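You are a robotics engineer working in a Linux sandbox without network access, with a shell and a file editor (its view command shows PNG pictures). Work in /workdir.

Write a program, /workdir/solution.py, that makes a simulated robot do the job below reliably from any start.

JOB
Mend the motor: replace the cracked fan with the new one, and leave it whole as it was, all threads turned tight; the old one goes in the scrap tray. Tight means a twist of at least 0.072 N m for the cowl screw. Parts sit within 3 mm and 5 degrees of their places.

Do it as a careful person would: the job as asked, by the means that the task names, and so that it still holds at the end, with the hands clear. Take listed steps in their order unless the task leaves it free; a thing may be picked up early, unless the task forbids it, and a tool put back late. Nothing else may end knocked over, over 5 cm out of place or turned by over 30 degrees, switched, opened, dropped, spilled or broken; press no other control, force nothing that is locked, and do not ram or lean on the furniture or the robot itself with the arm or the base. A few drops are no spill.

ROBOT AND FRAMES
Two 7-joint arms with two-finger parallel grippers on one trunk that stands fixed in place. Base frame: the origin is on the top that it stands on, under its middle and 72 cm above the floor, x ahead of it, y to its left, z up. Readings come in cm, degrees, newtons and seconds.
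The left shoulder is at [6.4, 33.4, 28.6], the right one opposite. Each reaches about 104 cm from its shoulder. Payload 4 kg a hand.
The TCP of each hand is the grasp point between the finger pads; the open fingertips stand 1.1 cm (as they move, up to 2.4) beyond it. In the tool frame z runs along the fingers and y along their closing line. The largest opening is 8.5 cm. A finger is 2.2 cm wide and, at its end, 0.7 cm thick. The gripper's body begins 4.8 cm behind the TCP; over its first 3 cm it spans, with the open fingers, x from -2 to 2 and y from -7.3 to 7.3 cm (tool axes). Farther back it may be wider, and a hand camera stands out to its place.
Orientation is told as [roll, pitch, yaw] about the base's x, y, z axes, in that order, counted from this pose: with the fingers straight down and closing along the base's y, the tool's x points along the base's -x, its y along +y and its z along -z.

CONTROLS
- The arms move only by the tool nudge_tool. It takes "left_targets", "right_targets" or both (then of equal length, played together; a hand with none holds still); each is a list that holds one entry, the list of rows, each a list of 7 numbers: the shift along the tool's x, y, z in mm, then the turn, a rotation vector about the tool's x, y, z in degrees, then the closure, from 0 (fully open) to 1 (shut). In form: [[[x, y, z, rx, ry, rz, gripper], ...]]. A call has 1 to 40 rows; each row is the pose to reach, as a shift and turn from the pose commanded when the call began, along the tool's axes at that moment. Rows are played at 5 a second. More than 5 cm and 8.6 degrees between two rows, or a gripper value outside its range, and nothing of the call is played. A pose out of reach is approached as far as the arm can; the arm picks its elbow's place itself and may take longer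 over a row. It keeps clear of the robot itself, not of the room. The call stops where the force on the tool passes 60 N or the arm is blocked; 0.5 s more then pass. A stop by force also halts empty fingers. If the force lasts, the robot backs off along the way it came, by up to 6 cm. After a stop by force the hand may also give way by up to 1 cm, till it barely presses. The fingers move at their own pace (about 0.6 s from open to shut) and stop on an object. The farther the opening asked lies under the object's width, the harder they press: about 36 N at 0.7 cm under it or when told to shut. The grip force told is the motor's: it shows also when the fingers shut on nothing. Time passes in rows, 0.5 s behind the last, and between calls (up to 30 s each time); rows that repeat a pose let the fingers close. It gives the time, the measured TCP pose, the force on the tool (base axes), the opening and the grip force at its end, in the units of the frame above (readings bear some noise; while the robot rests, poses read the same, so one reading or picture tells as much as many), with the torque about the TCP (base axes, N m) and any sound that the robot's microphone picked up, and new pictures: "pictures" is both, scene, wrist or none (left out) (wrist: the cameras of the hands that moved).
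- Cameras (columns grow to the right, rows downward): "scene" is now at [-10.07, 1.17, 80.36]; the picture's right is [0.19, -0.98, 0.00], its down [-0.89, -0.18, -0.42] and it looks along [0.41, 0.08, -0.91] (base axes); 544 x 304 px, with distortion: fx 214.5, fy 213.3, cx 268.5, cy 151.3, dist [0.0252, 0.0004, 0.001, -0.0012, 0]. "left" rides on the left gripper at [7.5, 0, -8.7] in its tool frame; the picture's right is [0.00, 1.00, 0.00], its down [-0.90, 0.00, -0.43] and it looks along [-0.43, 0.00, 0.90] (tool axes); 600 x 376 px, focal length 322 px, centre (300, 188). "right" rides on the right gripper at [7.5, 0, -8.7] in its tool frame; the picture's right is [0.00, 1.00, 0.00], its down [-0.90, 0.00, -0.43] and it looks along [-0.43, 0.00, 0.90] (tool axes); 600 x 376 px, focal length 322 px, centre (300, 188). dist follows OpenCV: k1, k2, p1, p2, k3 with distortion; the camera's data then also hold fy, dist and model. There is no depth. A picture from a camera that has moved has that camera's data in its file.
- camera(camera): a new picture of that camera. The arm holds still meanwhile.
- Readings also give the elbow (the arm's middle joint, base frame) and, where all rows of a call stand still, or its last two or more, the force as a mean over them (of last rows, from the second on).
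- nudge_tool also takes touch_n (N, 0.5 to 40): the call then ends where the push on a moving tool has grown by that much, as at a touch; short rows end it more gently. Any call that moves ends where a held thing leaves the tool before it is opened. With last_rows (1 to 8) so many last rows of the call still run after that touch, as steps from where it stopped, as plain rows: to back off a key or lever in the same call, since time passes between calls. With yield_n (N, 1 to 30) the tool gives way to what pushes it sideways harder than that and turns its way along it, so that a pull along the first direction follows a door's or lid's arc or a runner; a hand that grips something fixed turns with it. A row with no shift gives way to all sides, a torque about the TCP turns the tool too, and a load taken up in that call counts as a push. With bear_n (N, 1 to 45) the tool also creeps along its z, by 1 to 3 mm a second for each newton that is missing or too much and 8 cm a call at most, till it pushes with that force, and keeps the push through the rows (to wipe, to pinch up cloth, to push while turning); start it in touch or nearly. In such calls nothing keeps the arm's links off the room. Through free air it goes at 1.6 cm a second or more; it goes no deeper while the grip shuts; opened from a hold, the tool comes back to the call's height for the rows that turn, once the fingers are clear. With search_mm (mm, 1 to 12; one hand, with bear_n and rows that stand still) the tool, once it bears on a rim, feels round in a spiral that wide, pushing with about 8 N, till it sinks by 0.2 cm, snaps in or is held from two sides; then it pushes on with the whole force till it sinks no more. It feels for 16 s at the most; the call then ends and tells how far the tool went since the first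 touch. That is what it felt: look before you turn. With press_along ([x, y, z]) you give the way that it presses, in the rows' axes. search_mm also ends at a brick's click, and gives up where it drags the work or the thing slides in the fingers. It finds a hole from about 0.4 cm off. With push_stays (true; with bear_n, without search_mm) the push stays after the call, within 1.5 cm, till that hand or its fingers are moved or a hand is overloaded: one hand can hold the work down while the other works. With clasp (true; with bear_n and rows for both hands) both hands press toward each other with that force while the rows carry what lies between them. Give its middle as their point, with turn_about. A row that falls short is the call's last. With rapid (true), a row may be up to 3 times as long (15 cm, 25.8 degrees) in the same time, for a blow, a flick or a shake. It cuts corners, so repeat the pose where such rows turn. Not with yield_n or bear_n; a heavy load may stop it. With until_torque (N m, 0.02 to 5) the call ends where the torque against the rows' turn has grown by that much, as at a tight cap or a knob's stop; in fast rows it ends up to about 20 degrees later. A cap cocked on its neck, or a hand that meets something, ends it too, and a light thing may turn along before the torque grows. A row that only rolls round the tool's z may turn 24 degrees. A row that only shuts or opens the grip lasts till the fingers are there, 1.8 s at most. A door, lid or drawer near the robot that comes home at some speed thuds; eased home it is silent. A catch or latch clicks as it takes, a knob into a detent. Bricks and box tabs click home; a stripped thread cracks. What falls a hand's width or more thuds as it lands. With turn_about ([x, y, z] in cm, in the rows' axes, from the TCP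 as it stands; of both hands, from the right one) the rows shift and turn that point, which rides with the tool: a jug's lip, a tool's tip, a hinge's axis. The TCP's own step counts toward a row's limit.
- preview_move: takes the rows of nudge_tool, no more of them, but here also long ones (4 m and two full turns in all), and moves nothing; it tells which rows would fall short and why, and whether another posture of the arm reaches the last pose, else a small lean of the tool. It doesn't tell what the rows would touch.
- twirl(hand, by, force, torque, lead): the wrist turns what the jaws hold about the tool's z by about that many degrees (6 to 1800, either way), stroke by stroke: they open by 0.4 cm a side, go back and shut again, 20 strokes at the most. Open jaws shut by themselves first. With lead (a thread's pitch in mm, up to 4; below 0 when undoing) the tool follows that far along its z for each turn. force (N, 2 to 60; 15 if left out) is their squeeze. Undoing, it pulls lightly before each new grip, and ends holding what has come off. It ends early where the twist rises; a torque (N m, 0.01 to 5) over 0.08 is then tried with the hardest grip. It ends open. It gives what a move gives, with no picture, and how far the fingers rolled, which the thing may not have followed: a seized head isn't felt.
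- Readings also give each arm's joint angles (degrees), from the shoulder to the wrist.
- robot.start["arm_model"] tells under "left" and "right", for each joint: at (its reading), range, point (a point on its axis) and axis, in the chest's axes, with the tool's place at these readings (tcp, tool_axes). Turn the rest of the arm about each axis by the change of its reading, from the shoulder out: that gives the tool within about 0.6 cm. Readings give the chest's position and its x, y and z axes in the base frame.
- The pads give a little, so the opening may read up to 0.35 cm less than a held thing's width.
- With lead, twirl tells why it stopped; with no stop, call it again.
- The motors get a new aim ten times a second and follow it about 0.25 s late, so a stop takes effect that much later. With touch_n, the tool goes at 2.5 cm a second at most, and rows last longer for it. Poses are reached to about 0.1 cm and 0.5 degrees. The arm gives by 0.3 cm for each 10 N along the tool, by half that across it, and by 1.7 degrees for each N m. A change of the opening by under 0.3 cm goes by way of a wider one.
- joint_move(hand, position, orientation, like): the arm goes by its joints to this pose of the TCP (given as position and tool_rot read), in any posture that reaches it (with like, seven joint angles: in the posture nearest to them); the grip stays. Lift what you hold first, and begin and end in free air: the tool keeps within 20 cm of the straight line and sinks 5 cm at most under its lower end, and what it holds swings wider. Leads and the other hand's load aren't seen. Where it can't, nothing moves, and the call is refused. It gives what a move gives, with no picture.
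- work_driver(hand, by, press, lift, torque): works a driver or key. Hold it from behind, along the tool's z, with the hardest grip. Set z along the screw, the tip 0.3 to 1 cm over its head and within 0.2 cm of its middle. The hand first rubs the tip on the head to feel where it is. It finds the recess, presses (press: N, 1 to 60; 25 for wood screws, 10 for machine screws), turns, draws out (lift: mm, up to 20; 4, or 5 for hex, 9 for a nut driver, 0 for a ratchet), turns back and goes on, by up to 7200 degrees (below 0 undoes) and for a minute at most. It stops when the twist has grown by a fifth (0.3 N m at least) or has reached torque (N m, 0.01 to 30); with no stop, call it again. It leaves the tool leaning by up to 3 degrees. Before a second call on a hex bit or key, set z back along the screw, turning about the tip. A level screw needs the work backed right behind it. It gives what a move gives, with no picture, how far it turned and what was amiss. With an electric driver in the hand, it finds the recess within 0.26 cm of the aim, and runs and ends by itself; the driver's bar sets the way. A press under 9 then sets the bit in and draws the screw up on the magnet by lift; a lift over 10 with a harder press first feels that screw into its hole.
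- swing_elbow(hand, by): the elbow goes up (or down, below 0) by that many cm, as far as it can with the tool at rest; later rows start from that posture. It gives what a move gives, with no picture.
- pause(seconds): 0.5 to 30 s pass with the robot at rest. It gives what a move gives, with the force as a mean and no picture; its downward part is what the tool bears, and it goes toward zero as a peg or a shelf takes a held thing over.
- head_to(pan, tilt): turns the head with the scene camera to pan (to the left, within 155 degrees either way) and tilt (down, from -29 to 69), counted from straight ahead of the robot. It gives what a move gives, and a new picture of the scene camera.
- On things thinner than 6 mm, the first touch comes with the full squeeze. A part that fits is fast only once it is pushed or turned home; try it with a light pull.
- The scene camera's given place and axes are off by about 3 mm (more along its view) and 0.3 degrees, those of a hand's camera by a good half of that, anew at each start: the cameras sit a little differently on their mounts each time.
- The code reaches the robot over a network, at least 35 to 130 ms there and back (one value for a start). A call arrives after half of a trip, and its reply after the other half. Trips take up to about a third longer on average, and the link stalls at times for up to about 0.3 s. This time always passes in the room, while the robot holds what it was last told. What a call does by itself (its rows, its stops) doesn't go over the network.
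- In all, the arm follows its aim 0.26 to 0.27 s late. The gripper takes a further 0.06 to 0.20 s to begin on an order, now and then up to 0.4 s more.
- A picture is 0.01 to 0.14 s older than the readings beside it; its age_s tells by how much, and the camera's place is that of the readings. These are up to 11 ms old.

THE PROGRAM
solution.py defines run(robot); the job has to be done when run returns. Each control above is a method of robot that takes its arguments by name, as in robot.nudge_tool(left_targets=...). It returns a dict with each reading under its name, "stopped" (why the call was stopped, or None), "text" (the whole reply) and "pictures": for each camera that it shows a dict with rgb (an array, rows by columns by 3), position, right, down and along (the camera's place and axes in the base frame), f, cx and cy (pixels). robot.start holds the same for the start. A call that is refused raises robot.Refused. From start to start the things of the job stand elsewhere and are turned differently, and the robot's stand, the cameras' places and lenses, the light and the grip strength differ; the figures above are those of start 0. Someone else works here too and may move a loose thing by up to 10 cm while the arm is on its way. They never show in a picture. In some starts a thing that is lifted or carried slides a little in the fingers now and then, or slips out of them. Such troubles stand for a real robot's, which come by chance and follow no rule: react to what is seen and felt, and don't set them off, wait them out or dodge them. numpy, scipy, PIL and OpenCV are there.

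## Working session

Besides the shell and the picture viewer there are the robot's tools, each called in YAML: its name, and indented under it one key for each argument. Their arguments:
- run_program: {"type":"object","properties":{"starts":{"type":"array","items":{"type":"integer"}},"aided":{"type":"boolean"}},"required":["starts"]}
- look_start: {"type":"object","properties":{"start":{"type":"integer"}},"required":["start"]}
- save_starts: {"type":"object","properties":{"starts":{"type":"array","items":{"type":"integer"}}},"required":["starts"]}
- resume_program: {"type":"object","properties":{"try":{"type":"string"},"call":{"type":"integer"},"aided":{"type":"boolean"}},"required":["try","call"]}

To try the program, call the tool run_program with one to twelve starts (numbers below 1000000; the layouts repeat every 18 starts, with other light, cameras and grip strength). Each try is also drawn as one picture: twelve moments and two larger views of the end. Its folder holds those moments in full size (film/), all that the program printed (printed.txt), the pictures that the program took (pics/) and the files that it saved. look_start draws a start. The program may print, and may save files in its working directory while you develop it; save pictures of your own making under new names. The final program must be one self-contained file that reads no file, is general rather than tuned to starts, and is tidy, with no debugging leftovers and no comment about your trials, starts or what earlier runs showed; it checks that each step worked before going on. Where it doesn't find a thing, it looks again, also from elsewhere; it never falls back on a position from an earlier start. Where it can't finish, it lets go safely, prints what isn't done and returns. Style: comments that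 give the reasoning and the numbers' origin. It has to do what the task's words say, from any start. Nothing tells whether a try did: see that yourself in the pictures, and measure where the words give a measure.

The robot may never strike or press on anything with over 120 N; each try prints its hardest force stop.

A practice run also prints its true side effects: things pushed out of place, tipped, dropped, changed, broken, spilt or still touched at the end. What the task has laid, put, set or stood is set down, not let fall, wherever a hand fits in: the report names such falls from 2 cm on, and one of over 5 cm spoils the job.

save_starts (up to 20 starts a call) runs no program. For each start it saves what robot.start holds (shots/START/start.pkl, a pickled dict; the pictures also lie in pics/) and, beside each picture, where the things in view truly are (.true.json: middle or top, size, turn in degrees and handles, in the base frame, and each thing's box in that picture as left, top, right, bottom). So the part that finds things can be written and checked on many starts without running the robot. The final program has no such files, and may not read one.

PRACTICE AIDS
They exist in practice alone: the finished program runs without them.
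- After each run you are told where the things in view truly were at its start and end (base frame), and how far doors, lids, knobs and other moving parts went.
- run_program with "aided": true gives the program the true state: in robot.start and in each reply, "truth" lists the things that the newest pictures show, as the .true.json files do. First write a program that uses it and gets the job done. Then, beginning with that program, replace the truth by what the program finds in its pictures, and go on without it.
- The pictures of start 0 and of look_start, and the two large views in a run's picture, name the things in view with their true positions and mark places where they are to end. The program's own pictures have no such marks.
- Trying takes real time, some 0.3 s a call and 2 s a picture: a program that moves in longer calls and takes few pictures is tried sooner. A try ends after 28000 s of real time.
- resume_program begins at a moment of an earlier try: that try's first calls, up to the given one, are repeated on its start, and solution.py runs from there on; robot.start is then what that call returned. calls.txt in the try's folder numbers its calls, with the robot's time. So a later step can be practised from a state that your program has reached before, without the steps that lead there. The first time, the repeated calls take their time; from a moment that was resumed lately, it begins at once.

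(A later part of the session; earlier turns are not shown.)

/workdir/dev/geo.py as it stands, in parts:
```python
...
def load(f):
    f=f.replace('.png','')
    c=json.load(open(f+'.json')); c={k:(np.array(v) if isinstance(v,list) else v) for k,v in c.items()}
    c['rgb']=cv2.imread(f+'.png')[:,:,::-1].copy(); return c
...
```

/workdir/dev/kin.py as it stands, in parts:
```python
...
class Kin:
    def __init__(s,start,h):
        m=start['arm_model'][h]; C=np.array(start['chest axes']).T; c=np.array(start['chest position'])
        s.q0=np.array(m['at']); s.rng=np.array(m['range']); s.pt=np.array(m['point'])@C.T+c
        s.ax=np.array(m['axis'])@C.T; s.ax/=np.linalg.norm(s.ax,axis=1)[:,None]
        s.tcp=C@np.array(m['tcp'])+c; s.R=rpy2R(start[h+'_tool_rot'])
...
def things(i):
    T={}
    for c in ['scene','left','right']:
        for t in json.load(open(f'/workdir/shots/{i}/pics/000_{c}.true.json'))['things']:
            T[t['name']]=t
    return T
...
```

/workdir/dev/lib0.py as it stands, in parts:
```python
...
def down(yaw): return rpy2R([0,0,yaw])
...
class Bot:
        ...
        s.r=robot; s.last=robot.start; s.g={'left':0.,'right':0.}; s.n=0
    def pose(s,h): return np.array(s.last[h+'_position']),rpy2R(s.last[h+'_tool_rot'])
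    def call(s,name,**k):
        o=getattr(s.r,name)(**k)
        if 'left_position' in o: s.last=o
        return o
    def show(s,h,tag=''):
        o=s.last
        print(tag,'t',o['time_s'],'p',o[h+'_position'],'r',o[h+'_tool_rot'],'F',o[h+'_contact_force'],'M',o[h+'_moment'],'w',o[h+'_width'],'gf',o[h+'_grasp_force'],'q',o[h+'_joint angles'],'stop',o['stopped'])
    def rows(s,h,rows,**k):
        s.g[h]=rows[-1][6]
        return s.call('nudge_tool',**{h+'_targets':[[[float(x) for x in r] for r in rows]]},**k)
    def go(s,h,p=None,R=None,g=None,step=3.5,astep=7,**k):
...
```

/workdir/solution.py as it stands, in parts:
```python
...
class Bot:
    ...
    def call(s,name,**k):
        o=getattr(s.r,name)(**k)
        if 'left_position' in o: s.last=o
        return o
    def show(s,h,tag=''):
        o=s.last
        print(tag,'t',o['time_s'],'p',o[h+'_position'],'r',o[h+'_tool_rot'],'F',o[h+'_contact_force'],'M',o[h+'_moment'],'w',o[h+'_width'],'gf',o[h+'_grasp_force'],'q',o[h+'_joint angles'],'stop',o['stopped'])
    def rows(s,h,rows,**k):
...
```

View /workdir/v/a.png

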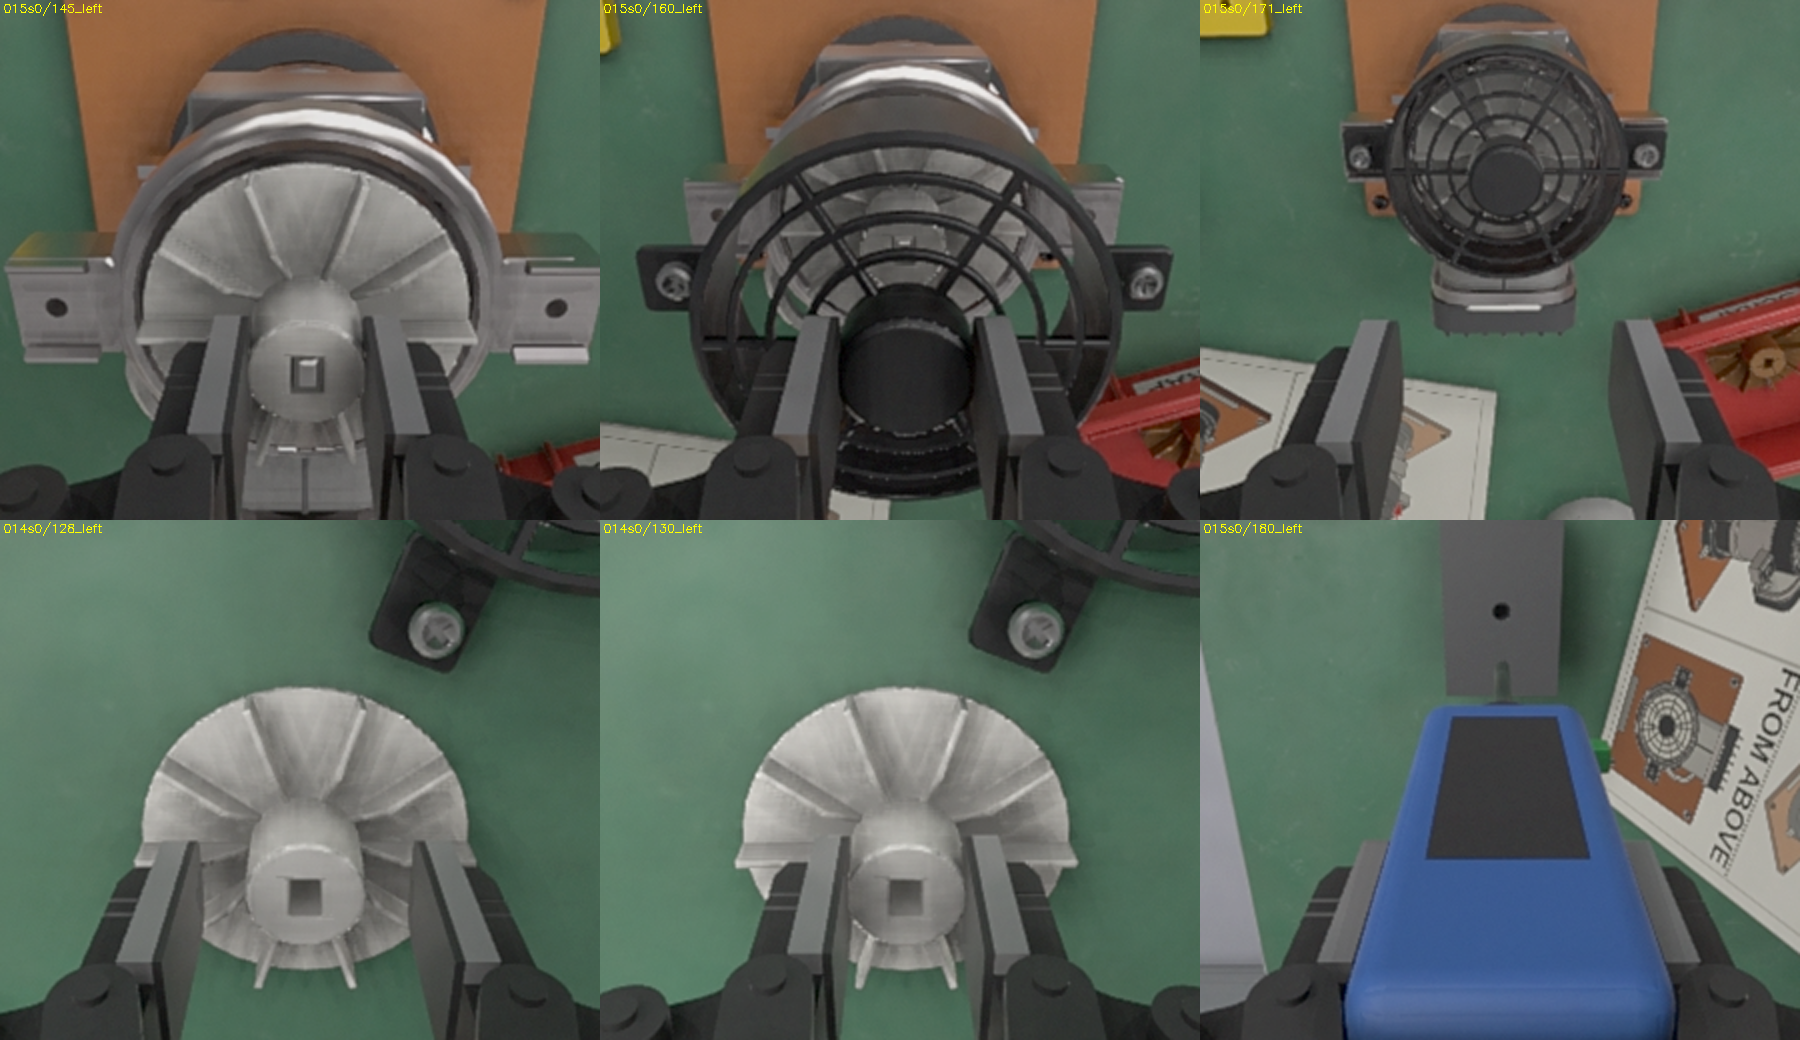

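```bash
mkdir -p /workdir/src && cd /workdir && cat > src/a_geometry.py <<'E'
import cv2
import numpy as np
from scipy.optimize import least_squares
from scipy.spatial.transform import Rotation

# ------------------------------------------------------------------------------------ geometry

UP = np.array([0.0, 0.0, 1.0])


class Trouble(Exception):
    """A step that can't be made to work."""


class Slipped(Exception):
    """What the hand carried has left the fingers."""


def wrap(angle, period=360.0):
    return (angle + period / 2) % period - period / 2


def direction(angle):
    return np.array([np.cos(np.radians(angle)), np.sin(np.radians(angle)), 0.0])


def angle_of(vector):
    return np.degrees(np.arctan2(vector[..., 1], vector[..., 0]))


def apart(a, b):
    """Distance as seen from above."""
    return np.linalg.norm(np.asarray(a)[..., :2] - np.asarray(b)[..., :2], axis=-1)


def rotation(vector):
    return Rotation.from_rotvec(vector, degrees=True).as_matrix()


def rotation_vector(matrix):
    return Rotation.from_matrix(matrix).as_rotvec(degrees=True)


class Pose:
    """A frame: its origin p, and its axes as the columns of R."""

    def __init__(self, p=(0, 0, 0), R=np.eye(3)):
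        self.p, self.R = np.array(p, float), np.array(R, float)

    def __call__(self, points):
        return np.asarray(points, float) @ self.R.T + self.p

    def __matmul__(self, other):
        return Pose(self(other.p), self.R @ other.R)

    def inverse(self):
        return Pose(-self.R.T @ self.p, self.R.T)

    def shifted(self, by):
        return Pose(self.p + by, self.R)

    def changed(self, by):
        """Shifted by by[:3] along its own axes and turned by by[3:] about them."""
        return self @ Pose(by[:3], rotation(by[3:]))

    @property
    def lean(self):
        """Rotation vector that tips the vertical onto the z axis, be that up or down."""
        axis = np.cross(UP, self.R[:, 2] * np.sign(self.R[2, 2]))
        size = np.linalg.norm(axis)
        return axis * np.degrees(np.arcsin(min(size, 1))) / max(size, 1e-9)

    @property
    def heading(self):
        """Where the x axis points once the lean is taken out. A hand's camera is on that side."""
        return angle_of(rotation(-self.lean) @ self.R[:, 0])


def standing(p, heading):
    """Frame of a thing that stands upright."""
    return Pose(p, rotation(UP * heading))


def hanging(p, heading, lean=(0, 0, 0)):
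    """Frame of a hand with its fingers down."""
    return Pose(p, rotation(lean) @ rotation(UP * heading) @ np.diag([1.0, -1.0, -1.0]))

E
cat > src/d_arm.py <<'E'

# ---------------------------------------------------------------------------------------- arms

# From arm_model: the wrist lies 31 cm behind the TCP, and links of 42.1 and 31.4 cm with an
# elbow that bends by 2 to 145 degrees keep it 24.3 to 73.5 cm from the shoulder.
HAND_LENGTH, NEAREST, FARTHEST = 31.0, 24.3, 73.5
TOP_HEIGHT = 49.0       # higher up, the wrist can't keep the fingers pointing down
FINGER_DEPTH = 2.4      # the fingertips stand up to this far beyond the TCP
CAMERA_OUT = 10.5       # how far the hand camera sticks out sideways ...
CAMERA_UP = 6.0         # ... from this far above the TCP on
WIDEST = 8.5


class Arm:
    """One arm. It works with the elbow up and the fingers down, so that its posture follows from
    the TCP's place and the hand's heading alone."""

    def __init__(self, job, name):
        self.job, self.robot, self.name = job, job.robot, name
        start = job.robot.start
        model = start['arm_model'][name]
        chest = Pose(start['chest position'], np.array(start['chest axes']).T)
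        joints = chest(model['point'])
        self.shoulder = np.array([joints[0, 0], joints[0, 1], joints[1, 2]])
        self.roll_sign = np.sign(model['axis'][6][2])   # +1: joint 7 counts as headings do
        self.closure = 0.0
        self.load = None        # the kind of part in the fingers ...
        self.grip = None        # ... and its frame in the tool's frame
        self.mount = np.zeros(6)
        self.calibrated = False
        self.ready = False

    def read(self, what):
        return np.array(self.job.readings[f'{self.name}_{what}'])

    @property
    def pose(self):
        turn = Rotation.from_euler('xyz', self.read('tool_rot'), degrees=True).as_matrix()
        return Pose(self.read('position'), turn @ np.diag([-1.0, 1.0, -1.0]))

    def bearing(self, p):
        return angle_of(np.asarray(p) - self.shoulder)

    def twist(self, pose):
        """The last joint's angle in this pose; it is 0 with the camera away from the shoulder."""
        return wrap(pose.heading - self.bearing(pose.p))

    def slack(self, pose):
        """By how many cm the pose is within reach."""
        span = np.linalg.norm(pose([0, 0, -HAND_LENGTH]) - self.shoulder)
        return min(span - NEAREST, FARTHEST - span)

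    def leaning(self, p, heading):
        """The most upright pose at p that is within reach: a lean moves the wrist in or out."""
        axis = direction(self.bearing(p) + 90)
        for tilt in sorted(np.arange(-24.0, 25.0), key=abs):
            pose = hanging(p, heading, axis * tilt)
            if self.slack(pose) >= 1.0:
                return pose
        return hanging(p, heading)

    def nudge(self, rows, **options):
        rows = [[float(x) for x in row] + [self.closure] for row in rows]
        reply = self.job.call('nudge_tool', **{f'{self.name}_targets': [rows]}, **options)
        if self.load and self.read('width') < self.load.width - 1.0:
            raise Slipped()
        return reply

    def rows_to(self, poses):
        steps = [self.pose.inverse() @ pose for pose in poses]
        return [np.r_[step.p * 10, rotation_vector(step.R)] for step in steps]

    def follow(self, path, stride=4.0, **options):
        """Goes through the poses of path in even rows, with short ones at both ends so that
        nothing jerks. Returns why it was stopped, if it was."""
        path = [self.pose] + list(path)
        steps = [a.inverse() @ b for a, b in zip(path, path[1:])]
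        turns = [rotation_vector(step.R) for step in steps]
        # Rows may differ by 5 cm and 8.6 degrees; 7 degrees leave room for the pose's error.
        marks = np.cumsum([0] + [max(np.linalg.norm(step.p) / stride, np.linalg.norm(turn) / 7, 1e-6)
                                 for step, turn in zip(steps, turns)])
        count = int(np.ceil(marks[-1]))
        paces = np.ones(count) if count < 3 else np.r_[0.35, np.ones(count), 0.35]
        poses = []
        for mark in np.cumsum(paces) / paces.sum() * marks[-1]:
            i = min(np.searchsorted(marks, mark) - 1, len(steps) - 1)
            share = (mark - marks[i]) / (marks[i + 1] - marks[i])
            poses.append(path[i].changed(np.r_[steps[i].p, turns[i]] * share))
        # 24 rows turn by less than half a turn, so a rotation vector can't be taken the other way.
        for part in np.array_split(np.arange(len(poses)), np.ceil(len(poses) / 24)):
            stopped = self.nudge(self.rows_to([poses[i] for i in part]), **options)['stopped']
            if stopped:
                return stopped
        return None

    def move(self, *path, stride=4.0):
        """A move through free air, which has to arrive."""
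        stopped = self.follow(path, stride)
        miss = self.pose.inverse() @ path[-1]
        if stopped or np.linalg.norm(miss.p) > 1.5 or np.linalg.norm(rotation_vector(miss.R)) > 5:
            raise Trouble(f'the {self.name} arm did not arrive ({stopped or "out of reach"})')

    def rise(self, by, stride=4.0):
        self.move(self.pose.shifted(UP * by), stride=stride)

    def settle(self, goal, point=(0, 0, 0), within=0.06):
        """Brings a point that rides with the tool to where goal has it. Poses are reached to
        0.1 cm and 0.5 degrees only, but are read far better, so the miss is sent again. Small
        errors of angle are made up for by a shift, as the joints don't follow tiny turns."""
        for _ in range(6):
            now = self.pose
            miss = goal(point) - now(point)
            if np.linalg.norm(rotation_vector(now.R.T @ goal.R)) > 0.8 or np.linalg.norm(miss) > 1:
                self.follow([goal])
            elif np.linalg.norm(miss * [1, 1, 0.4]) > within:
                self.follow([now.shifted(miss)])
            else:
                break

    def feel(self, shift, newtons, stride=0.2):
        """Goes along shift till something is touched. The last rows back off by themselves, so
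        what counts is where the hand was stopped. Returns whether it touched."""
        return bool(self.follow([self.pose.shifted(shift)], stride, touch_n=newtons))

    def bear(self, newtons, rows, roll=0.0, **options):
        """Presses along the tool's z for so many rows, rolling by roll degrees in each."""
        return self.nudge([[0, 0, 0, 0, 0, roll * (i + 1)] for i in range(rows)],
                          bear_n=newtons, **options)

    def open_to(self, width):
        self.load = self.grip = None
        self.closure = 1 - width / WIDEST
        self.nudge([np.zeros(6)] * 2)

    def shut(self):
        self.closure = 1.0
        self.nudge([np.zeros(6)] * 2)
        return self.read('width')

    def get_ready(self):
        """Rolls the last joint to the middle of its range and lifts the elbow, with the TCP in
        place. Near that joint's limit the arm would swing its elbow out sideways."""
        if self.ready:
            return
        now = self.pose
        roll = -self.roll_sign * self.read('joint angles')[6]
        self.follow([hanging(now.p, now.heading + roll * share) for share in (0.5, 1)])
        self.job.call('swing_elbow', hand=self.name, by=30.0)
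        self.ready = True

    def route(self, start, end):
        """Points from start to end: the straight line, bent round the trunk and the shoulders."""
        line = np.linspace(start, end, int(apart(start, end) / 1.5) + 2)
        for centre, radius in self.job.pillars():
            radius = min(radius, apart(start, centre), apart(end, centre))
            if apart(line, centre).min() < radius - 0.2:
                inside = np.flatnonzero(apart(line, centre) < radius - 0.1)
                first, last = angle_of(line[[inside[0] - 1, inside[-1] + 1]] - centre)
                # The first joint can't pass straight behind, so round the own shoulder no wrap.
                swing = last - first if centre is self.shoulder else wrap(last - first)
                arc = [centre + radius * direction(first + swing * share)
                       for share in np.linspace(0, 1, int(abs(swing) / 6) + 2)]
                line = np.vstack([line[:inside[0]], arc, line[inside[-1] + 1:]])
        return line

    def travel(self, goal):
        """Up, across at the least height that clears all on the way, and down to goal."""
        self.get_ready()
        now = self.pose
        line = self.route(now.p, goal.p)
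        top = self.job.bench.top_near
        height = max(top(line, 8.0) + FINGER_DEPTH, top(line, CAMERA_OUT + 1.5) - CAMERA_UP)
        if self.load:
            height = max(height, top(line, self.load.radius + 1.5) + self.grip.p[2] + 0.6)
        height = min(height + 2.0, TOP_HEIGHT)
        path = [now.shifted(UP * max(height - now.p[2], 0))]
        for share, p in zip(np.linspace(0, 1, len(line)), line):
            z = np.interp(share, [0, 1], [path[0].p[2], max(goal.p[2], height)])
            heading = self.bearing(p) + np.interp(share, [0, 1], [self.twist(now), self.twist(goal)])
            pose = hanging([p[0], p[1], z], heading, now.lean + share * (goal.lean - now.lean))
            path.append(pose if self.slack(pose) >= 1.0 else self.leaning(pose.p, heading))
        # The turn is spread out, as a roll on the spot by half a turn has no sense of its own.
        if len(line) < 4:
            turn = self.twist(goal) - self.twist(now)
            path[1:-1] = [hanging(path[0].p, now.heading + turn * s, now.lean) for s in (0.25, 0.5, 0.75)]
        self.move(*path, goal, stride=3.0 if self.load else 4.5)

E
python3 - <<'E'
import pickle
st=pickle.load(open('/workdir/shots/0/start.pkl','rb'))
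for h in ('left','right'): print(h,st['arm_model'][h]['axis'][6],st['arm_model'][h]['axis'][0],st['arm_model'][h]['point'][:2])
import json
for i in range(18):
    T={t['name']:t for c in ('scene','left','right') for t in json.load(open(f'/workdir/shots/{i}/pics/000_{c}.true.json'))['things']}
    print(i,[T[n]['yaw'] if n in T else None for n in ('fan cowl','cracked fan','electric cross screwdriver')],end='; ')
print(list(st['pictures']['left']))
E
```

```text
left [-0.0001, 0.0001, -1.0] [0.0, 0.0, -1.0] [[6.0, 33.0, -12.83], [6.36, 33.4, 0.0]]
right [-0.0003, -0.0006, 1.0] [0.0, 0.0, 1.0] [[6.0, -33.0, -12.83], [6.37, -33.39, 0.0]]
0 [45.0, 45.0, 45.0]; 1 [-135.0, -135.0, -135.0]; 2 [45.0, 45.0, 45.0]; 3 [-135.0, -135.0, -135.0]; 4 [135.0, 135.0, None]; 5 [-135.0, -135.0, -135.0]; 6 [-135.0, -135.0, -135.0]; 7 [45.0, 45.0, 45.0]; 8 [45.0, 45.0, 45.0]; 9 [-135.0, -135.0, -135.0]; 10 [135.0, 135.0, None]; 11 [135.0, 135.0, None]; 12 [135.0, 135.0, None]; 13 [135.0, 135.0, 135.0]; 14 [-135.0, -135.0, -135.0]; 15 [-135.0, -135.0, -135.0]; 16 [-135.0, -135.0, -135.0]; 17 [-135.0, -135.0, -135.0]; ['position', 'right', 'down', 'along', 'f', 'cx', 'cy', 'age_s', 'rgb']
```

save_starts:
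  starts: [1001,1002,1003,1004,1005,1006,1007,1008,1009,1010,1011,1012,1013,1014,1015,1016,1017,1018,1019,1020]

```text
shots/1001: start.pkl, pics/000_scene.true.json, pics/000_right.true.json, pics/000_left.true.json
shots/1002: start.pkl, pics/000_scene.true.json, pics/000_right.true.json, pics/000_left.true.json
shots/1003: start.pkl, pics/000_scene.true.json, pics/000_right.true.json, pics/000_left.true.json
shots/1004: start.pkl, pics/000_scene.true.json, pics/000_right.true.json, pics/000_left.true.json
shots/1005: start.pkl, pics/000_scene.true.json, pics/000_right.true.json, pics/000_left.true.json
shots/1006: start.pkl, pics/000_scene.true.json, pics/000_right.true.json, pics/000_left.true.json
shots/1007: start.pkl, pics/000_scene.true.json, pics/000_right.true.json, pics/000_left.true.json
shots/1008: start.pkl, pics/000_scene.true.json, pics/000_right.true.json, pics/000_left.true.json
shots/1009: start.pkl, pics/000_scene.true.json, pics/000_right.true.json, pics/000_left.true.json
shots/1010: start.pkl, pics/000_scene.true.json, pics/000_right.true.json, pics/000_left.true.json
shots/1011: start.pkl, pics/000_scene.true.json, pics/000_right.true.json, pics/000_left.true.json
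shots/1012: start.pkl, pics/000_scene.true.json, pics/000_right.true.json, pics/000_left.true.json
shots/1013: start.pkl, pics/000_scene.true.json, pics/000_right.true.json, pics/000_left.true.json
shots/1014: start.pkl, pics/000_scene.true.json, pics/000_right.true.json, pics/000_left.true.json
shots/1015: start.pkl, pics/000_scene.true.json, pics/000_right.true.json, pics/000_left.true.json
shots/1016: start.pkl, pics/000_scene.true.json, pics/000_right.true.json, pics/000_left.true.json
shots/1017: start.pkl, pics/000_scene.true.json, pics/000_right.true.json, pics/000_left.true.json
shots/1018: start.pkl, pics/000_scene.true.json, pics/000_right.true.json, pics/000_left.true.json
shots/1019: start.pkl, pics/000_scene.true.json, pics/000_right.true.json, pics/000_left.true.json
shots/1020: start.pkl, pics/000_scene.true.json, pics/000_right.true.json, pics/000_left.true.json
```

```bash
cd /workdir; python3 - <<'E'
import pickle,json,numpy as np,cv2,sys
sys.path.insert(0,'dev')
np.set_printoptions(precision=2,suppress=True,linewidth=200)
import matplotlib
matplotlib.use('Agg')
E
python3 - <<'E'
import pickle,json,numpy as np,cv2,sys,glob
np.set_printoptions(precision=2,suppress=True,linewidth=200)
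ids=list(range(18))+list(range(1001,1021))
for cam in ('scene','left'):
  ims=[]; B=[]
  for i in ids:
    p=pickle.load(open(f'/workdir/shots/{i}/start.pkl','rb'))['pictures'][cam]
    rgb=cv2.GaussianBlur(p['rgb'].astype(np.float32),(0,0),0.8)+4
    a=np.log(rgb[...,0]/rgb[...,1]); b=np.log(rgb[...,2]/rgb[...,1])
    g=(a<-0.22)&(b<-0.02)&(b>a*0.95)
    if g.sum()>3000: B.append([i,np.median(a[g]),np.median(b[g]),np.median(rgb[...,1][g]),(p['rgb'][...,1]-cv2.medianBlur(p['rgb'][...,1].copy(),5).astype(float))[g].std()])
    h,_,_=np.histogram2d(-b.ravel(),a.ravel(),bins=[130,130],range=[[-1.0,1.6],[-1.0,1.6]])
    im=cv2.applyColorMap(np.clip(np.log1p(h)*40,0,255).astype(np.uint8),cv2.COLORMAP_INFERNO)
    im=cv2.resize(im,(260,260),interpolation=cv2.INTER_NEAREST); im[100,::3]=200; im[::3,100]=200
    cv2.putText(im,cam+str(i),(3,14),0,0.45,(0,255,255),1); ims.append(im)
  B=np.array(B); print(cam,len(B),'min',B.min(0),'med',np.median(B,0),'max',B.max(0))
  if cam=='scene': top=ims[:12]
cv2.imwrite('v/a.png',np.vstack([np.hstack(top[:6]),np.hstack(top[6:]),np.hstack(ims[:6]),np.hstack(ims[6:12])]))
print(p['right'],p['position'])
E
```

```text
scene 38 min [ 0.   -0.47 -0.27 56.66  1.04] med [1001.5    -0.38   -0.2    74.46    1.87] max [1020.     -0.3    -0.11  107.54    3.76]
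left 38 min [ 0.   -0.54 -0.32 61.72  0.85] med [1001.5    -0.39   -0.21   90.37    1.23] max [1020.     -0.32   -0.14  112.11    1.87]
[-0.  1. -0.] [30.78 25.42 43.8 ]Traceback (most recent call last):
  File "<stdin>", line 4, in <module>
ModuleNotFoundError: No module named 'matplotlib'
```

View /workdir/v/a.png

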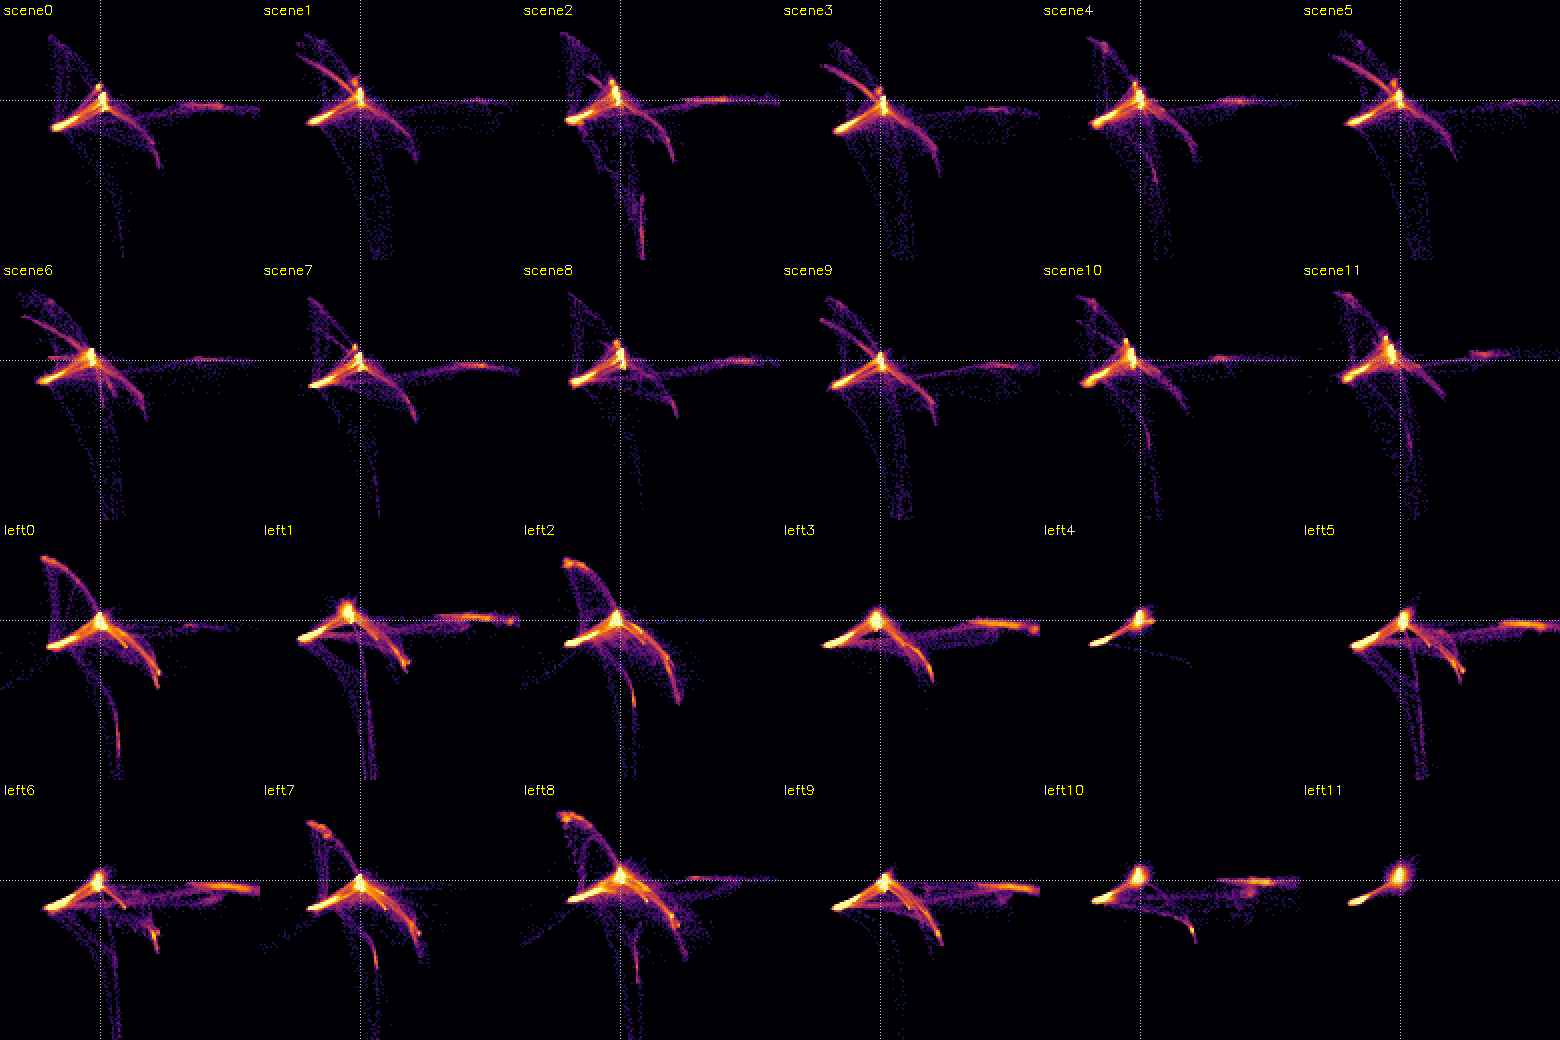

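```bash
cd /workdir && python3 - <<'E'
s=open('src/d_arm.py').read()
s=s.replace("""        # The turn is spread out, as a roll on the spot by half a turn has no sense of its own.
        if len(line) < 4:
            turn = self.twist(goal) - self.twist(now)
            path[1:-1] = [hanging(path[0].p, now.heading + turn * s, now.lean) for s in (0.25, 0.5, 0.75)]
""","")
s=s.replace("line = np.linspace(start, end, int(apart(start, end) / 1.5) + 2)","line = np.linspace(start, end, int(apart(start, end) / 1.5) + 5)")
open('src/d_arm.py','w').write(s)
E
cat > src/b_picture.py <<'E'

# ------------------------------------------------------------------------------------ pictures

# Colours are told apart in the plane of log(R/G) and log(B/G), where light and shade drop out
# and a camera's cast is a shift by 0.1 at most: hue range in degrees, least distance from grey.
HUES = {'green': (185, 232, 0.2), 'blue': (100, 152, 0.35), 'red': (-18, 14, 0.5),
        'orange': (-62, -22, 0.4)}


class Picture:
    """A picture with its camera's place. For a hand camera, that is put right by the error of
    its mount, as far as the arm knows it by now."""

    def __init__(self, data, arm=None):
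        self.arm = arm
        self.rgb = data['rgb'].astype(np.float32)
        self.given = Pose(data['position'], np.array([data['right'], data['down'], data['along']]).T)
        self.focal = np.array([data['f'], data.get('fy', data['f'])])
        self.centre = np.array([data['cx'], data['cy']])
        self.dist = np.array(data.get('dist', np.zeros(5)), float)
        red, green, blue = np.moveaxis(cv2.GaussianBlur(self.rgb, (0, 0), 0.7) + 4, 2, 0)
        a, b = np.log(red / green), np.log(blue / green)
        hue, strength = np.degrees(np.arctan2(b, a)), np.hypot(a, b)
        self.masks = {name: ((hue - low) % 360 < high - low) & (strength > least)
                      for name, (low, high, least) in HUES.items()}
        # Black and white are judged against the bench, which takes the exposure out.
        bench = self.masks['green']
        self.level = np.median(green[bench] if bench.sum() > 2000 else green)
        self.masks['white'] = (strength < 0.25) & (red > 1.05 * self.level)
        self.masks['black'] = (strength < 0.25) & (green < 0.7 * self.level)

    @property
    def camera(self):
        return self.given.changed(self.arm.mount) if self.arm else self.given

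    def project(self, points, camera=None):
        """Pixels of points; those behind or far beside the camera come out far off the picture."""
        local = (camera or self.camera).inverse()(points)
        x, y = np.moveaxis(local[..., :2] / np.maximum(local[..., 2:], 1e-3), -1, 0)
        r2 = np.minimum(x * x + y * y, 3.0)
        k1, k2, p1, p2, k3 = self.dist
        scale = 1 + r2 * (k1 + r2 * (k2 + r2 * k3))
        bent = np.stack([x * scale + 2 * p1 * x * y + p2 * (r2 + 2 * x * x),
                         y * scale + 2 * p2 * x * y + p1 * (r2 + 2 * y * y)], -1)
        return np.where(r2[..., None] < 3.0, bent * self.focal + self.centre, -1e4)

    def sees(self, pixels, margin=2):
        """Whether pixels lie in the picture and are not behind the hand's own fingers, which
        come in from below and may be anywhere between wide open and shut."""
        rows, columns = self.rgb.shape[:2]
        x, y = pixels[..., 0], pixels[..., 1]
        inside = (x >= margin) & (x < columns - margin) & (y >= margin) & (y < rows - margin)
        return inside & (y < 0.56 * rows) if self.arm else inside

    def shows(self, colour, pixels):
        mask = self.masks[colour]
        x = np.clip(np.rint(pixels[..., 0]).astype(int), 0, mask.shape[1] - 1)
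        y = np.clip(np.rint(pixels[..., 1]).astype(int), 0, mask.shape[0] - 1)
        return mask[y, x]


class Bench:
    """Map of the bench in 1 cm cells: where it is bare, and how high things stand on it."""

    UNKNOWN_HEIGHT = 27.0       # as high as the tallest thing here, the standing leaflet

    def __init__(self):
        x, y = np.meshgrid(np.arange(-60.0, 111), np.arange(-105.0, 106), indexing='ij')
        self.cells = np.stack([x, y, 0 * x], -1)
        self.bare = np.zeros(x.shape, bool)
        self.steepness = np.zeros(x.shape)
        self.things = {}        # name: (place, radius, height) of what has been recognised

    def add(self, picture):
        """The steepest view of a cell decides, as it is the least hidden and can't look in under
        anything. Older views count for a little less, as things may be moved."""
        pixels = picture.project(self.cells)
        rays = self.cells - picture.camera.p
        steepness = -rays[..., 2] / np.linalg.norm(rays, axis=-1)
        # The scene camera has the arms in its way, so it only fills in.
        steepness *= 1.0 if picture.arm else 0.6
        bare = picture.shows('green', pixels)
        self.steepness *= 0.995
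        better = picture.sees(pixels) & (steepness > self.steepness) & (bare | bool(picture.arm))
        self.bare[better], self.steepness[better] = bare[better], steepness[better]

    def heights(self):
        """What is not bare counts as tall, unless it is a known thing or lies off the bench."""
        taken = cv2.morphologyEx((~self.bare).astype(np.uint8), cv2.MORPH_OPEN, np.ones((5, 5)))
        _, labels, stats, _ = cv2.connectedComponentsWithStats(self.bare.astype(np.uint8))
        outline = np.zeros_like(taken)
        if len(stats) > 1:
            largest = (labels == 1 + stats[1:, cv2.CC_STAT_AREA].argmax()).astype(np.uint8)
            cv2.fillConvexPoly(outline, cv2.convexHull(cv2.findNonZero(largest)), 1)
        heights = self.UNKNOWN_HEIGHT * (taken & cv2.erode(outline, np.ones((7, 7))))
        for place, radius, _ in self.things.values():
            heights[apart(self.cells, place) < radius + 4.0] = 0    # with what it hides
        for place, radius, height in self.things.values():
            near = apart(self.cells, place) < radius
            heights[near] = np.maximum(heights[near], height)
        return heights

    def index(self, points):
        cell = np.rint(np.asarray(points)[..., :2] - self.cells[0, 0, :2]).astype(int)
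        return tuple(np.moveaxis(np.clip(cell, 0, np.array(self.bare.shape) - 1), -1, 0))

    def room(self, taken):
        """Each cell's distance from the nearest taken one."""
        return cv2.distanceTransform((~taken).astype(np.uint8), cv2.DIST_L2, cv2.DIST_MASK_PRECISE)

    def top_near(self, points, radius):
        beside = np.zeros_like(self.bare)
        beside[self.index(points)] = True
        return self.heights()[self.room(beside) <= radius].max()

E
cat > src/e_job.py <<'E'

# ------------------------------------------------------------------------------------- the job

class Kind:
    def __init__(self, name, width, opening, grip_height, radius, height):
        self.name, self.width, self.opening = name, width, opening
        self.grip_height, self.radius, self.height = grip_height, radius, height


COWL = Kind('cowl', 2.8, 4.6, 6.0, 6.8, 4.6)
OLD_FAN = Kind('cracked fan', 2.4, 4.2, 3.7, 3.7, 2.2)
NEW_FAN = Kind('new fan', 2.4, 4.2, 3.7, 3.7, 2.2)
DRIVER = Kind('driver', 4.2, 6.6, 18.6, 3.2, 21.8)
COWL_SEAT, FAN_SEAT, SCREW_OUT, SCREW_TOP, LUG_END = 12.4, 12.9, 5.8, 13.2, 6.9


class Job:
    def __init__(self, robot):
        self.robot, self.readings = robot, robot.start
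        self.arms = [Arm(self, 'left'), Arm(self, 'right')]
        self.trunk = np.array(robot.start['chest position'])
        self.bench = Bench()
        self.pictures = []
        self.where = {}

    def call(self, control, **arguments):
        reply = getattr(self.robot, control)(**arguments)
        if 'left_position' in reply:
            self.readings = reply
        return reply

    def pillars(self):
        return [(self.trunk, 16.0)] + [(arm.shoulder, 16.0) for arm in self.arms]

    def look(self, arm, tag=''):
        picture = Picture(self.call('camera', camera=arm.name)['pictures'][arm.name], arm)
        if not arm.load:
            self.bench.add(picture)
            self.pictures.append(picture)
        return picture

    def note(self, kind, pose):
        self.where[kind] = pose
        self.bench.things[kind.name] = (pose.p, kind.radius, pose.p[2] + kind.height)

    # Choosing hands and headings.

    def discomfort(self, arm, pose):
        """How awkward a pose is: for the last joint, the reach and the room for the camera."""
        cost = (arm.twist(pose) / 100) ** 4 + max(0, 2.0 - arm.slack(pose))
        cost += np.linalg.norm(pose.lean) / 8
        lens = pose([CAMERA_OUT - 2, 0, 0])
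        for centre, _ in self.pillars():
            cost += max(0, 13.0 - apart(lens, centre)) + max(0, 14.0 - apart(pose.p, centre))
        room = self.bench.room(self.bench.heights() > pose.p[2] + CAMERA_UP - 1)
        return cost + max(0, 7.0 - room[self.bench.index(lens)])

    def easiest(self, arm, p, headings=range(0, 360, 15)):
        return min((arm.leaning(p, heading) for heading in headings),
                   key=lambda pose: self.discomfort(arm, pose))

    def hand_for(self, *places):
        """The arm that is most at ease at all these places of the TCP; the other makes way."""
        def cost(arm):
            total = sum(self.discomfort(arm, self.easiest(arm, p, range(0, 360, 45))) for p in places)
            # Reaching past the trunk brings the forearm close to it.
            for p in places:
                total += max(0, 12.0 - apart(np.linspace(arm.shoulder, p, 30), self.trunk).min())
            return total - 0.6 * arm.calibrated
        arm = min(self.arms, key=cost)
        self.make_way(self.arms[arm is self.arms[0]], arm, places)
        return arm

    def make_way(self, idle, worker, places):
        lanes = np.vstack([np.linspace(worker.shoulder, p, 12) for p in places])

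        def distance(p):
            return apart(np.linspace(idle.shoulder, p, 8)[3:, None], lanes).min()
        now = idle.pose.p
        if distance(now) > 28:
            return
        back = self.back()
        spots = [idle.shoulder + 28 * direction(a) for a in range(-150, 151, 10)]
        spots = [np.r_[p[:2], 42.0] for p in spots
                 if (p - idle.shoulder) @ back < 3 and apart(p, self.trunk) > 22]
        spot = max(spots, key=lambda p: min(distance(p), 34) - 0.05 * apart(p, now))
        if distance(spot) > distance(now) + 2:
            idle.travel(hanging(spot, idle.bearing(spot)))

    def back(self):
        """The way from the motor, which stands at the bench's front edge, to its back."""
        across = self.motor.R[:, 1]
        return across * np.sign((self.bench.cells[self.bench.bare].mean(0) - self.motor.p) @ across)

    # Taking and setting down.

    def locate(self, arm, kind):
        p = self.where[kind].p
        arm.travel(self.easiest(arm, p + UP * (kind.grip_height + 16)))
        self.note(kind, self.find(kind, self.look(arm, 'find ' + kind.name), p))

    def take(self, arm, kind, on_motor=False):
        if not on_motor:
            self.locate(arm, kind)
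        thing = self.where[kind]
        turns = {COWL: (90, 270), DRIVER: (0, 180)}.get(kind, range(0, 360, 18))
        grasp = self.easiest(arm, thing([0, 0, kind.grip_height]), [thing.heading + t for t in turns])
        above = max(kind.height - kind.grip_height, 0) + 5.0
        arm.closure = 1 - kind.opening / WIDEST
        arm.travel(grasp.shifted(UP * above))
        picture = self.look(arm, 'near ' + kind.name)
        if not on_motor:
            thing = self.find(kind, picture, thing.p)
            grasp = Pose(thing([0, 0, kind.grip_height]), grasp.R)
        arm.settle(grasp.shifted(UP * above), within=0.1)
        if arm.feel(grasp.p - arm.pose.p, 8.0, 0.5):
            print('touched on way down')
        arm.settle(grasp)
        width = arm.shut()
        if abs(width - kind.width) > 0.4:
            raise Trouble(f'missed the {kind.name}')
        arm.load, arm.grip = kind, arm.pose.inverse() @ thing
        del self.bench.things[kind.name]
        self.look(arm, 'gripped ' + kind.name)
        if arm.feel(UP * 2.0, 12.0, 0.4):
            print('held back')
        arm.rise(8.0 if kind is DRIVER else 3.0, 2.0)
        self.check_grip(arm)

    def check_grip(self, arm):
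        arm.grip = self.held(arm, self.look(arm, 'held ' + arm.load.name))

    def holding(self, arm, place, headings):
        """The easiest pose of the hand that puts its load upright at place."""
        poses = [standing(place, heading) @ arm.grip.inverse() for heading in headings]
        return min(poses, key=lambda pose: self.discomfort(arm, pose))

    def set_down(self, arm, place, above=1.5):
        kind = arm.load
        pose = self.easiest(arm, place + UP * arm.grip.p[2])
        pose = pose.shifted(place - pose(arm.grip.p) + UP * kind.radius * np.sin(np.radians(np.linalg.norm(pose.lean))))
        arm.travel(pose.shifted(UP * above))
        arm.feel(-UP * (above + 1.0), 4.0)
        thing = arm.pose @ arm.grip
        print('set', kind.name, thing.p)
        arm.open_to(kind.opening)
        self.note(kind, standing(np.r_[thing.p[:2], place[2]], thing.heading))
        arm.rise(5.0)
        self.look(arm, 'left ' + kind.name)

    def seat(self, arm, place, headings, above, newtons=4.0):
        kind = arm.load
        pose = self.holding(arm, place, headings)
        heading = (pose @ arm.grip).heading
        arm.travel(pose.shifted(UP * above))
        self.check_grip(arm)
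        arm.settle(standing(place + UP * above, heading) @ arm.grip.inverse(), arm.grip.p)
        arm.feel(-UP * (above + 0.6), newtons)
        print('seat', kind.name, (arm.pose @ arm.grip).p - place)
        arm.bear(6.0 if kind is not DRIVER else 2.0, 3)
        print('bear', kind.name, (arm.pose @ arm.grip).p - place)
        self.look(arm, 'seated ' + kind.name)
        arm.open_to(kind.opening)
        self.note(kind, standing(place, heading))
        arm.rise(9.0)
        self.look(arm, 'left ' + kind.name)

    def free_spot(self, arm):
        bench = self.bench
        room = bench.room(~bench.bare)
        tall = bench.room(bench.heights() > 10)
        reach = apart(bench.cells, arm.shoulder)
        score = np.minimum(room, 9.5) * 4 + np.minimum(tall, 14) - 0.15 * apart(bench.cells, self.motor.p)
        score[(reach < 27) | (reach > 62) | (apart(bench.cells, self.trunk) < 19)] = -1e3
        best = np.unravel_index(score.argmax(), score.shape)
        print('spot', bench.cells[best], room[best], tall[best])
        return bench.cells[best]

    # The driver.

    def tip_height(self, arm):
        return arm.pose(arm.grip.p)[2]

    def onto_screw(self, arm, side, top):
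        head = self.motor([side * SCREW_OUT, 0, top])
        pose = self.holding(arm, head + UP * 0.6, self.motor.heading + np.arange(0, 360, 30))
        heading = (pose @ arm.grip).heading
        arm.travel(pose.shifted(UP * 3.0))
        self.check_grip(arm)
        arm.settle(standing(head + UP * 0.6, heading) @ arm.grip.inverse(), arm.grip.p)
        arm.bear(6.0, 5)
        self.tell(arm, 'set')

    def off_screw(self, arm):
        arm.bear(1.0, 3)
        arm.rise(1.0, 0.25)
        arm.rise(4.0)

    def tell(self, arm, tag):
        print(tag, self.motor.inverse()(arm.pose(arm.grip.p)), arm.read('contact_force'), arm.read('moment'),
              (self.readings['stopped'] or '')[:70], [l for l in self.readings['text'].split('\n') if 'heard' in l])

    def undo(self, arm, side):
        self.onto_screw(arm, side, SCREW_TOP)
        for rows in (3, 24, 6):
            arm.bear(12.0, rows)
            self.tell(arm, 'undo')
        self.look(arm, 'tip in')
        self.off_screw(arm)

    def tighten(self, arm, side):
        self.onto_screw(arm, side, SCREW_TOP + 0.5)
        arm.bear(12.0, 40, 0.2, until_torque=0.15)
        self.tell(arm, 'drive')
        arm.bear(7.0, 4)
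        self.tell(arm, 'rest')
        arm.bear(7.0, 15, 1.0, until_torque=0.12)
        self.tell(arm, 'hand')
        self.off_screw(arm)

    def switch(self, arm, end):
        """end: +1 pushes the green end in, -1 the red one."""
        options = []
        for side in (1, -1):
            out = side * self.motor.R[:, 0]
            tip = self.motor.p + out * (LUG_END + 3.2 + 0.8) + UP * 1.8
            options.append((standing(tip, angle_of(-out * end) - 90) @ arm.grip.inverse(), out))
        pose, out = min(options, key=lambda option: self.discomfort(arm, option[0]))
        arm.travel(pose)
        self.look(arm, 'bar')
        arm.settle(pose, within=0.1)
        arm.feel(-out * 1.9, 9.0)
        self.tell(arm, 'switch')
        arm.move(pose)
        self.check_grip(arm)

    def take_driver(self):
        screws = self.motor([[SCREW_OUT, 0, 32], [-SCREW_OUT, 0, 32]])
        arm = self.hand_for(self.where[DRIVER]([0, 0, DRIVER.grip_height]), *screws)
        self.take(arm, DRIVER)
        self.stand = self.where[DRIVER]
        self.bench.things['stand'] = (self.stand.p, 6.2, 7.0)
        return arm

    def stow_driver(self, arm):
        self.seat(arm, self.stand.p, [self.stand.heading], 7.2, 5.0)

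    def run(self):
        self.survey()
        arm = self.take_driver()
        for side in (1, -1):
            self.undo(arm, side)
        self.stow_driver(arm)

        on_motor = self.motor.p + UP * 17
        arm = self.hand_for(on_motor)
        self.note(COWL, self.motor.shifted(UP * COWL_SEAT))
        spot = self.free_spot(arm)
        arm.travel(self.easiest(arm, spot + UP * 26))
        self.look(arm, 'spot')
        spot = self.free_spot(arm)
        self.take(arm, COWL, True)
        self.set_down(arm, spot)

        arm = self.hand_for(on_motor, self.tray.p + UP * 4.1)
        arm.travel(self.easiest(arm, self.tray.p + UP * 28))
        self.tray = self.find_tray(self.look(arm, 'tray'))
        self.note(OLD_FAN, self.motor.shifted(UP * FAN_SEAT))
        self.take(arm, OLD_FAN, True)
        arm.travel(self.easiest(arm, self.tray.p + UP * 20))
        self.tray = self.find_tray(self.look(arm, 'tray held'))
        self.set_down(arm, self.tray.p + UP * 0.4)

        arm = self.hand_for(on_motor, self.where[NEW_FAN].p + UP * 3.7)
        self.take(arm, NEW_FAN)
        self.seat(arm, self.motor.p + UP * FAN_SEAT, self.motor.heading + np.array([0, 180]), 2.7)

        arm = self.hand_for(on_motor, self.where[COWL].p + UP * 6)
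        self.take(arm, COWL)
        self.seat(arm, self.motor.p + UP * COWL_SEAT, self.motor.heading + np.array([0, 180]), 3.8)

        arm = self.take_driver()
        self.switch(arm, 1)
        for side in (1, -1):
            self.tighten(arm, side)
        self.switch(arm, -1)
        self.stow_driver(arm)
        arm.travel(self.easiest(arm, self.motor.p + UP * 31))
        self.look(arm, 'end')

E
cat > dev/stub.py <<'E'

import pickle, os
np.set_printoptions(precision=2, suppress=True, linewidth=200)
NAMES = {COWL: 'fan cowl', OLD_FAN: 'cracked fan', NEW_FAN: 'new fan', DRIVER: 'electric cross screwdriver'}
class Aided(Job):
    T = {}; n = 0
    def call(self, control, **a):
        r = Job.call(self, control, **a)
        self.reply = r
        for t in r.get('truth', []): self.T[t['name']] = t
        if 'out of reach' in r.get('text', '') or 'short' in r.get('text', ''):
            print('!!', control, [l[:200] for l in r['text'].split('\n') if 'reach' in l or 'short' in l])
        return r
    def keep(self, cam, tag, arm=None):
        r = self.reply; self.n += 1
        pickle.dump(dict(tag=tag, cam=cam, data=r['pictures'][cam], truth=r.get('truth'), T=dict(self.T),
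                         read={k: v for k, v in self.readings.items() if k not in ('pictures', 'truth', 'text')},
                         grip=None if arm is None or arm.grip is None else (arm.grip.p, arm.grip.R)), open('p%03d.pkl' % self.n, 'wb'))
    def look(self, arm, tag=''):
        p = Job.look(self, arm, tag); self.keep(arm.name, tag, arm)
        print('%3d %3.0fs %s %s q' % (self.n, self.readings['time_s'], arm.name[0], tag), arm.read('joint angles').round().astype(int))
        return p
    def true(self, kind):
        t = self.T[NAMES[kind]]; c = np.array(t['centre'])
        return standing(c - UP * (15.1 if kind is DRIVER else kind.height / 2), t['yaw'])
    def find(self, kind, picture, near):
        if kind is DRIVER:
            d = self.true(kind); return standing(self.motor([27, 7.1, 0.8]), d.heading)
        return self.true(kind)
    def find_tray(self, picture=None):
        t = self.T['scrap tray']; p = np.array(t.get('top', t.get('centre'))) * [1, 1, 0]
        self.bench.things['tray'] = (p, 10, 4.0)
        return standing(p, t['yaw'])
    def held(self, arm, picture):
        g = arm.pose.inverse() @ self.true(arm.load); d = arm.grip.inverse() @ g
        if np.linalg.norm(d.p) > 0.35 or self.T[NAMES[arm.load]]['tilt'] > 1: print('   moved in hand', d.p, self.T[NAMES[arm.load]]['tilt'])
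        return arm.grip
    def survey(self):
        for t in self.robot.start['truth']: self.T[t['name']] = t
        self.reply = self.robot.start
        self.bench.add(Picture(self.robot.start['pictures']['scene'])); self.keep('scene', 'start')
        for pan in (60, -60):
            r = self.call('head_to', pan=pan, tilt=65); self.bench.add(Picture(r['pictures']['scene'])); self.keep('scene', 'pan')
        c = self.true(COWL); self.motor = standing(c.p * [1, 1, 0], c.heading)
        self.bench.things['motor'] = (self.motor.p, 8.0, 17.0)
        self.bench.things['box'] = (self.motor([0, 7, 0]), 5.0, 13.0)
        self.note(DRIVER, standing(self.motor([27, 7.1, 0.8]), c.heading))
        arm = self.hand_for(self.motor.p + UP * 17, self.where[DRIVER].p + UP * 18.6)
        b = arm.bearing(self.motor.p)
        for z, tw in ((45, 0), (45, 120), (31, 120), (31, 0), (31, -120), (45, -120)):
            arm.travel(arm.leaning(self.motor.p + UP * z, b + tw)); self.look(arm, 'motor')
        arm.calibrated = True
        for k in (NEW_FAN,): self.note(k, self.true(k))
        self.tray = self.find_tray()
        r = self.call('preview_move', **{arm.name + '_targets': [[[0, 0, 400, 0, 0, 0, 0]]]}); print({k: v for k, v in r.items() if k != 'truth'})
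        h = self.bench.heights(); cv2.imwrite('map.png', np.hstack([self.bench.bare * 255, h * 9]).astype(np.uint8))
def run(robot):
    job = Aided(robot)
    try: job.run()
    except (Trouble, Slipped) as e:
        import traceback; print(traceback.format_exc()[-600:]); print(job.readings['text'][-900:])
        for a in job.arms: job.look(a, 'trouble')
    h = job.bench.heights(); cv2.imwrite('map2.png', np.hstack([job.bench.bare * 255, h * 9]).astype(np.uint8))
    print('.' * 2000)
E
cat src/a_geometry.py src/b_picture.py src/d_arm.py src/e_job.py dev/stub.py > solution.py; python3 -c "import solution"
```

```text
(no output)
```

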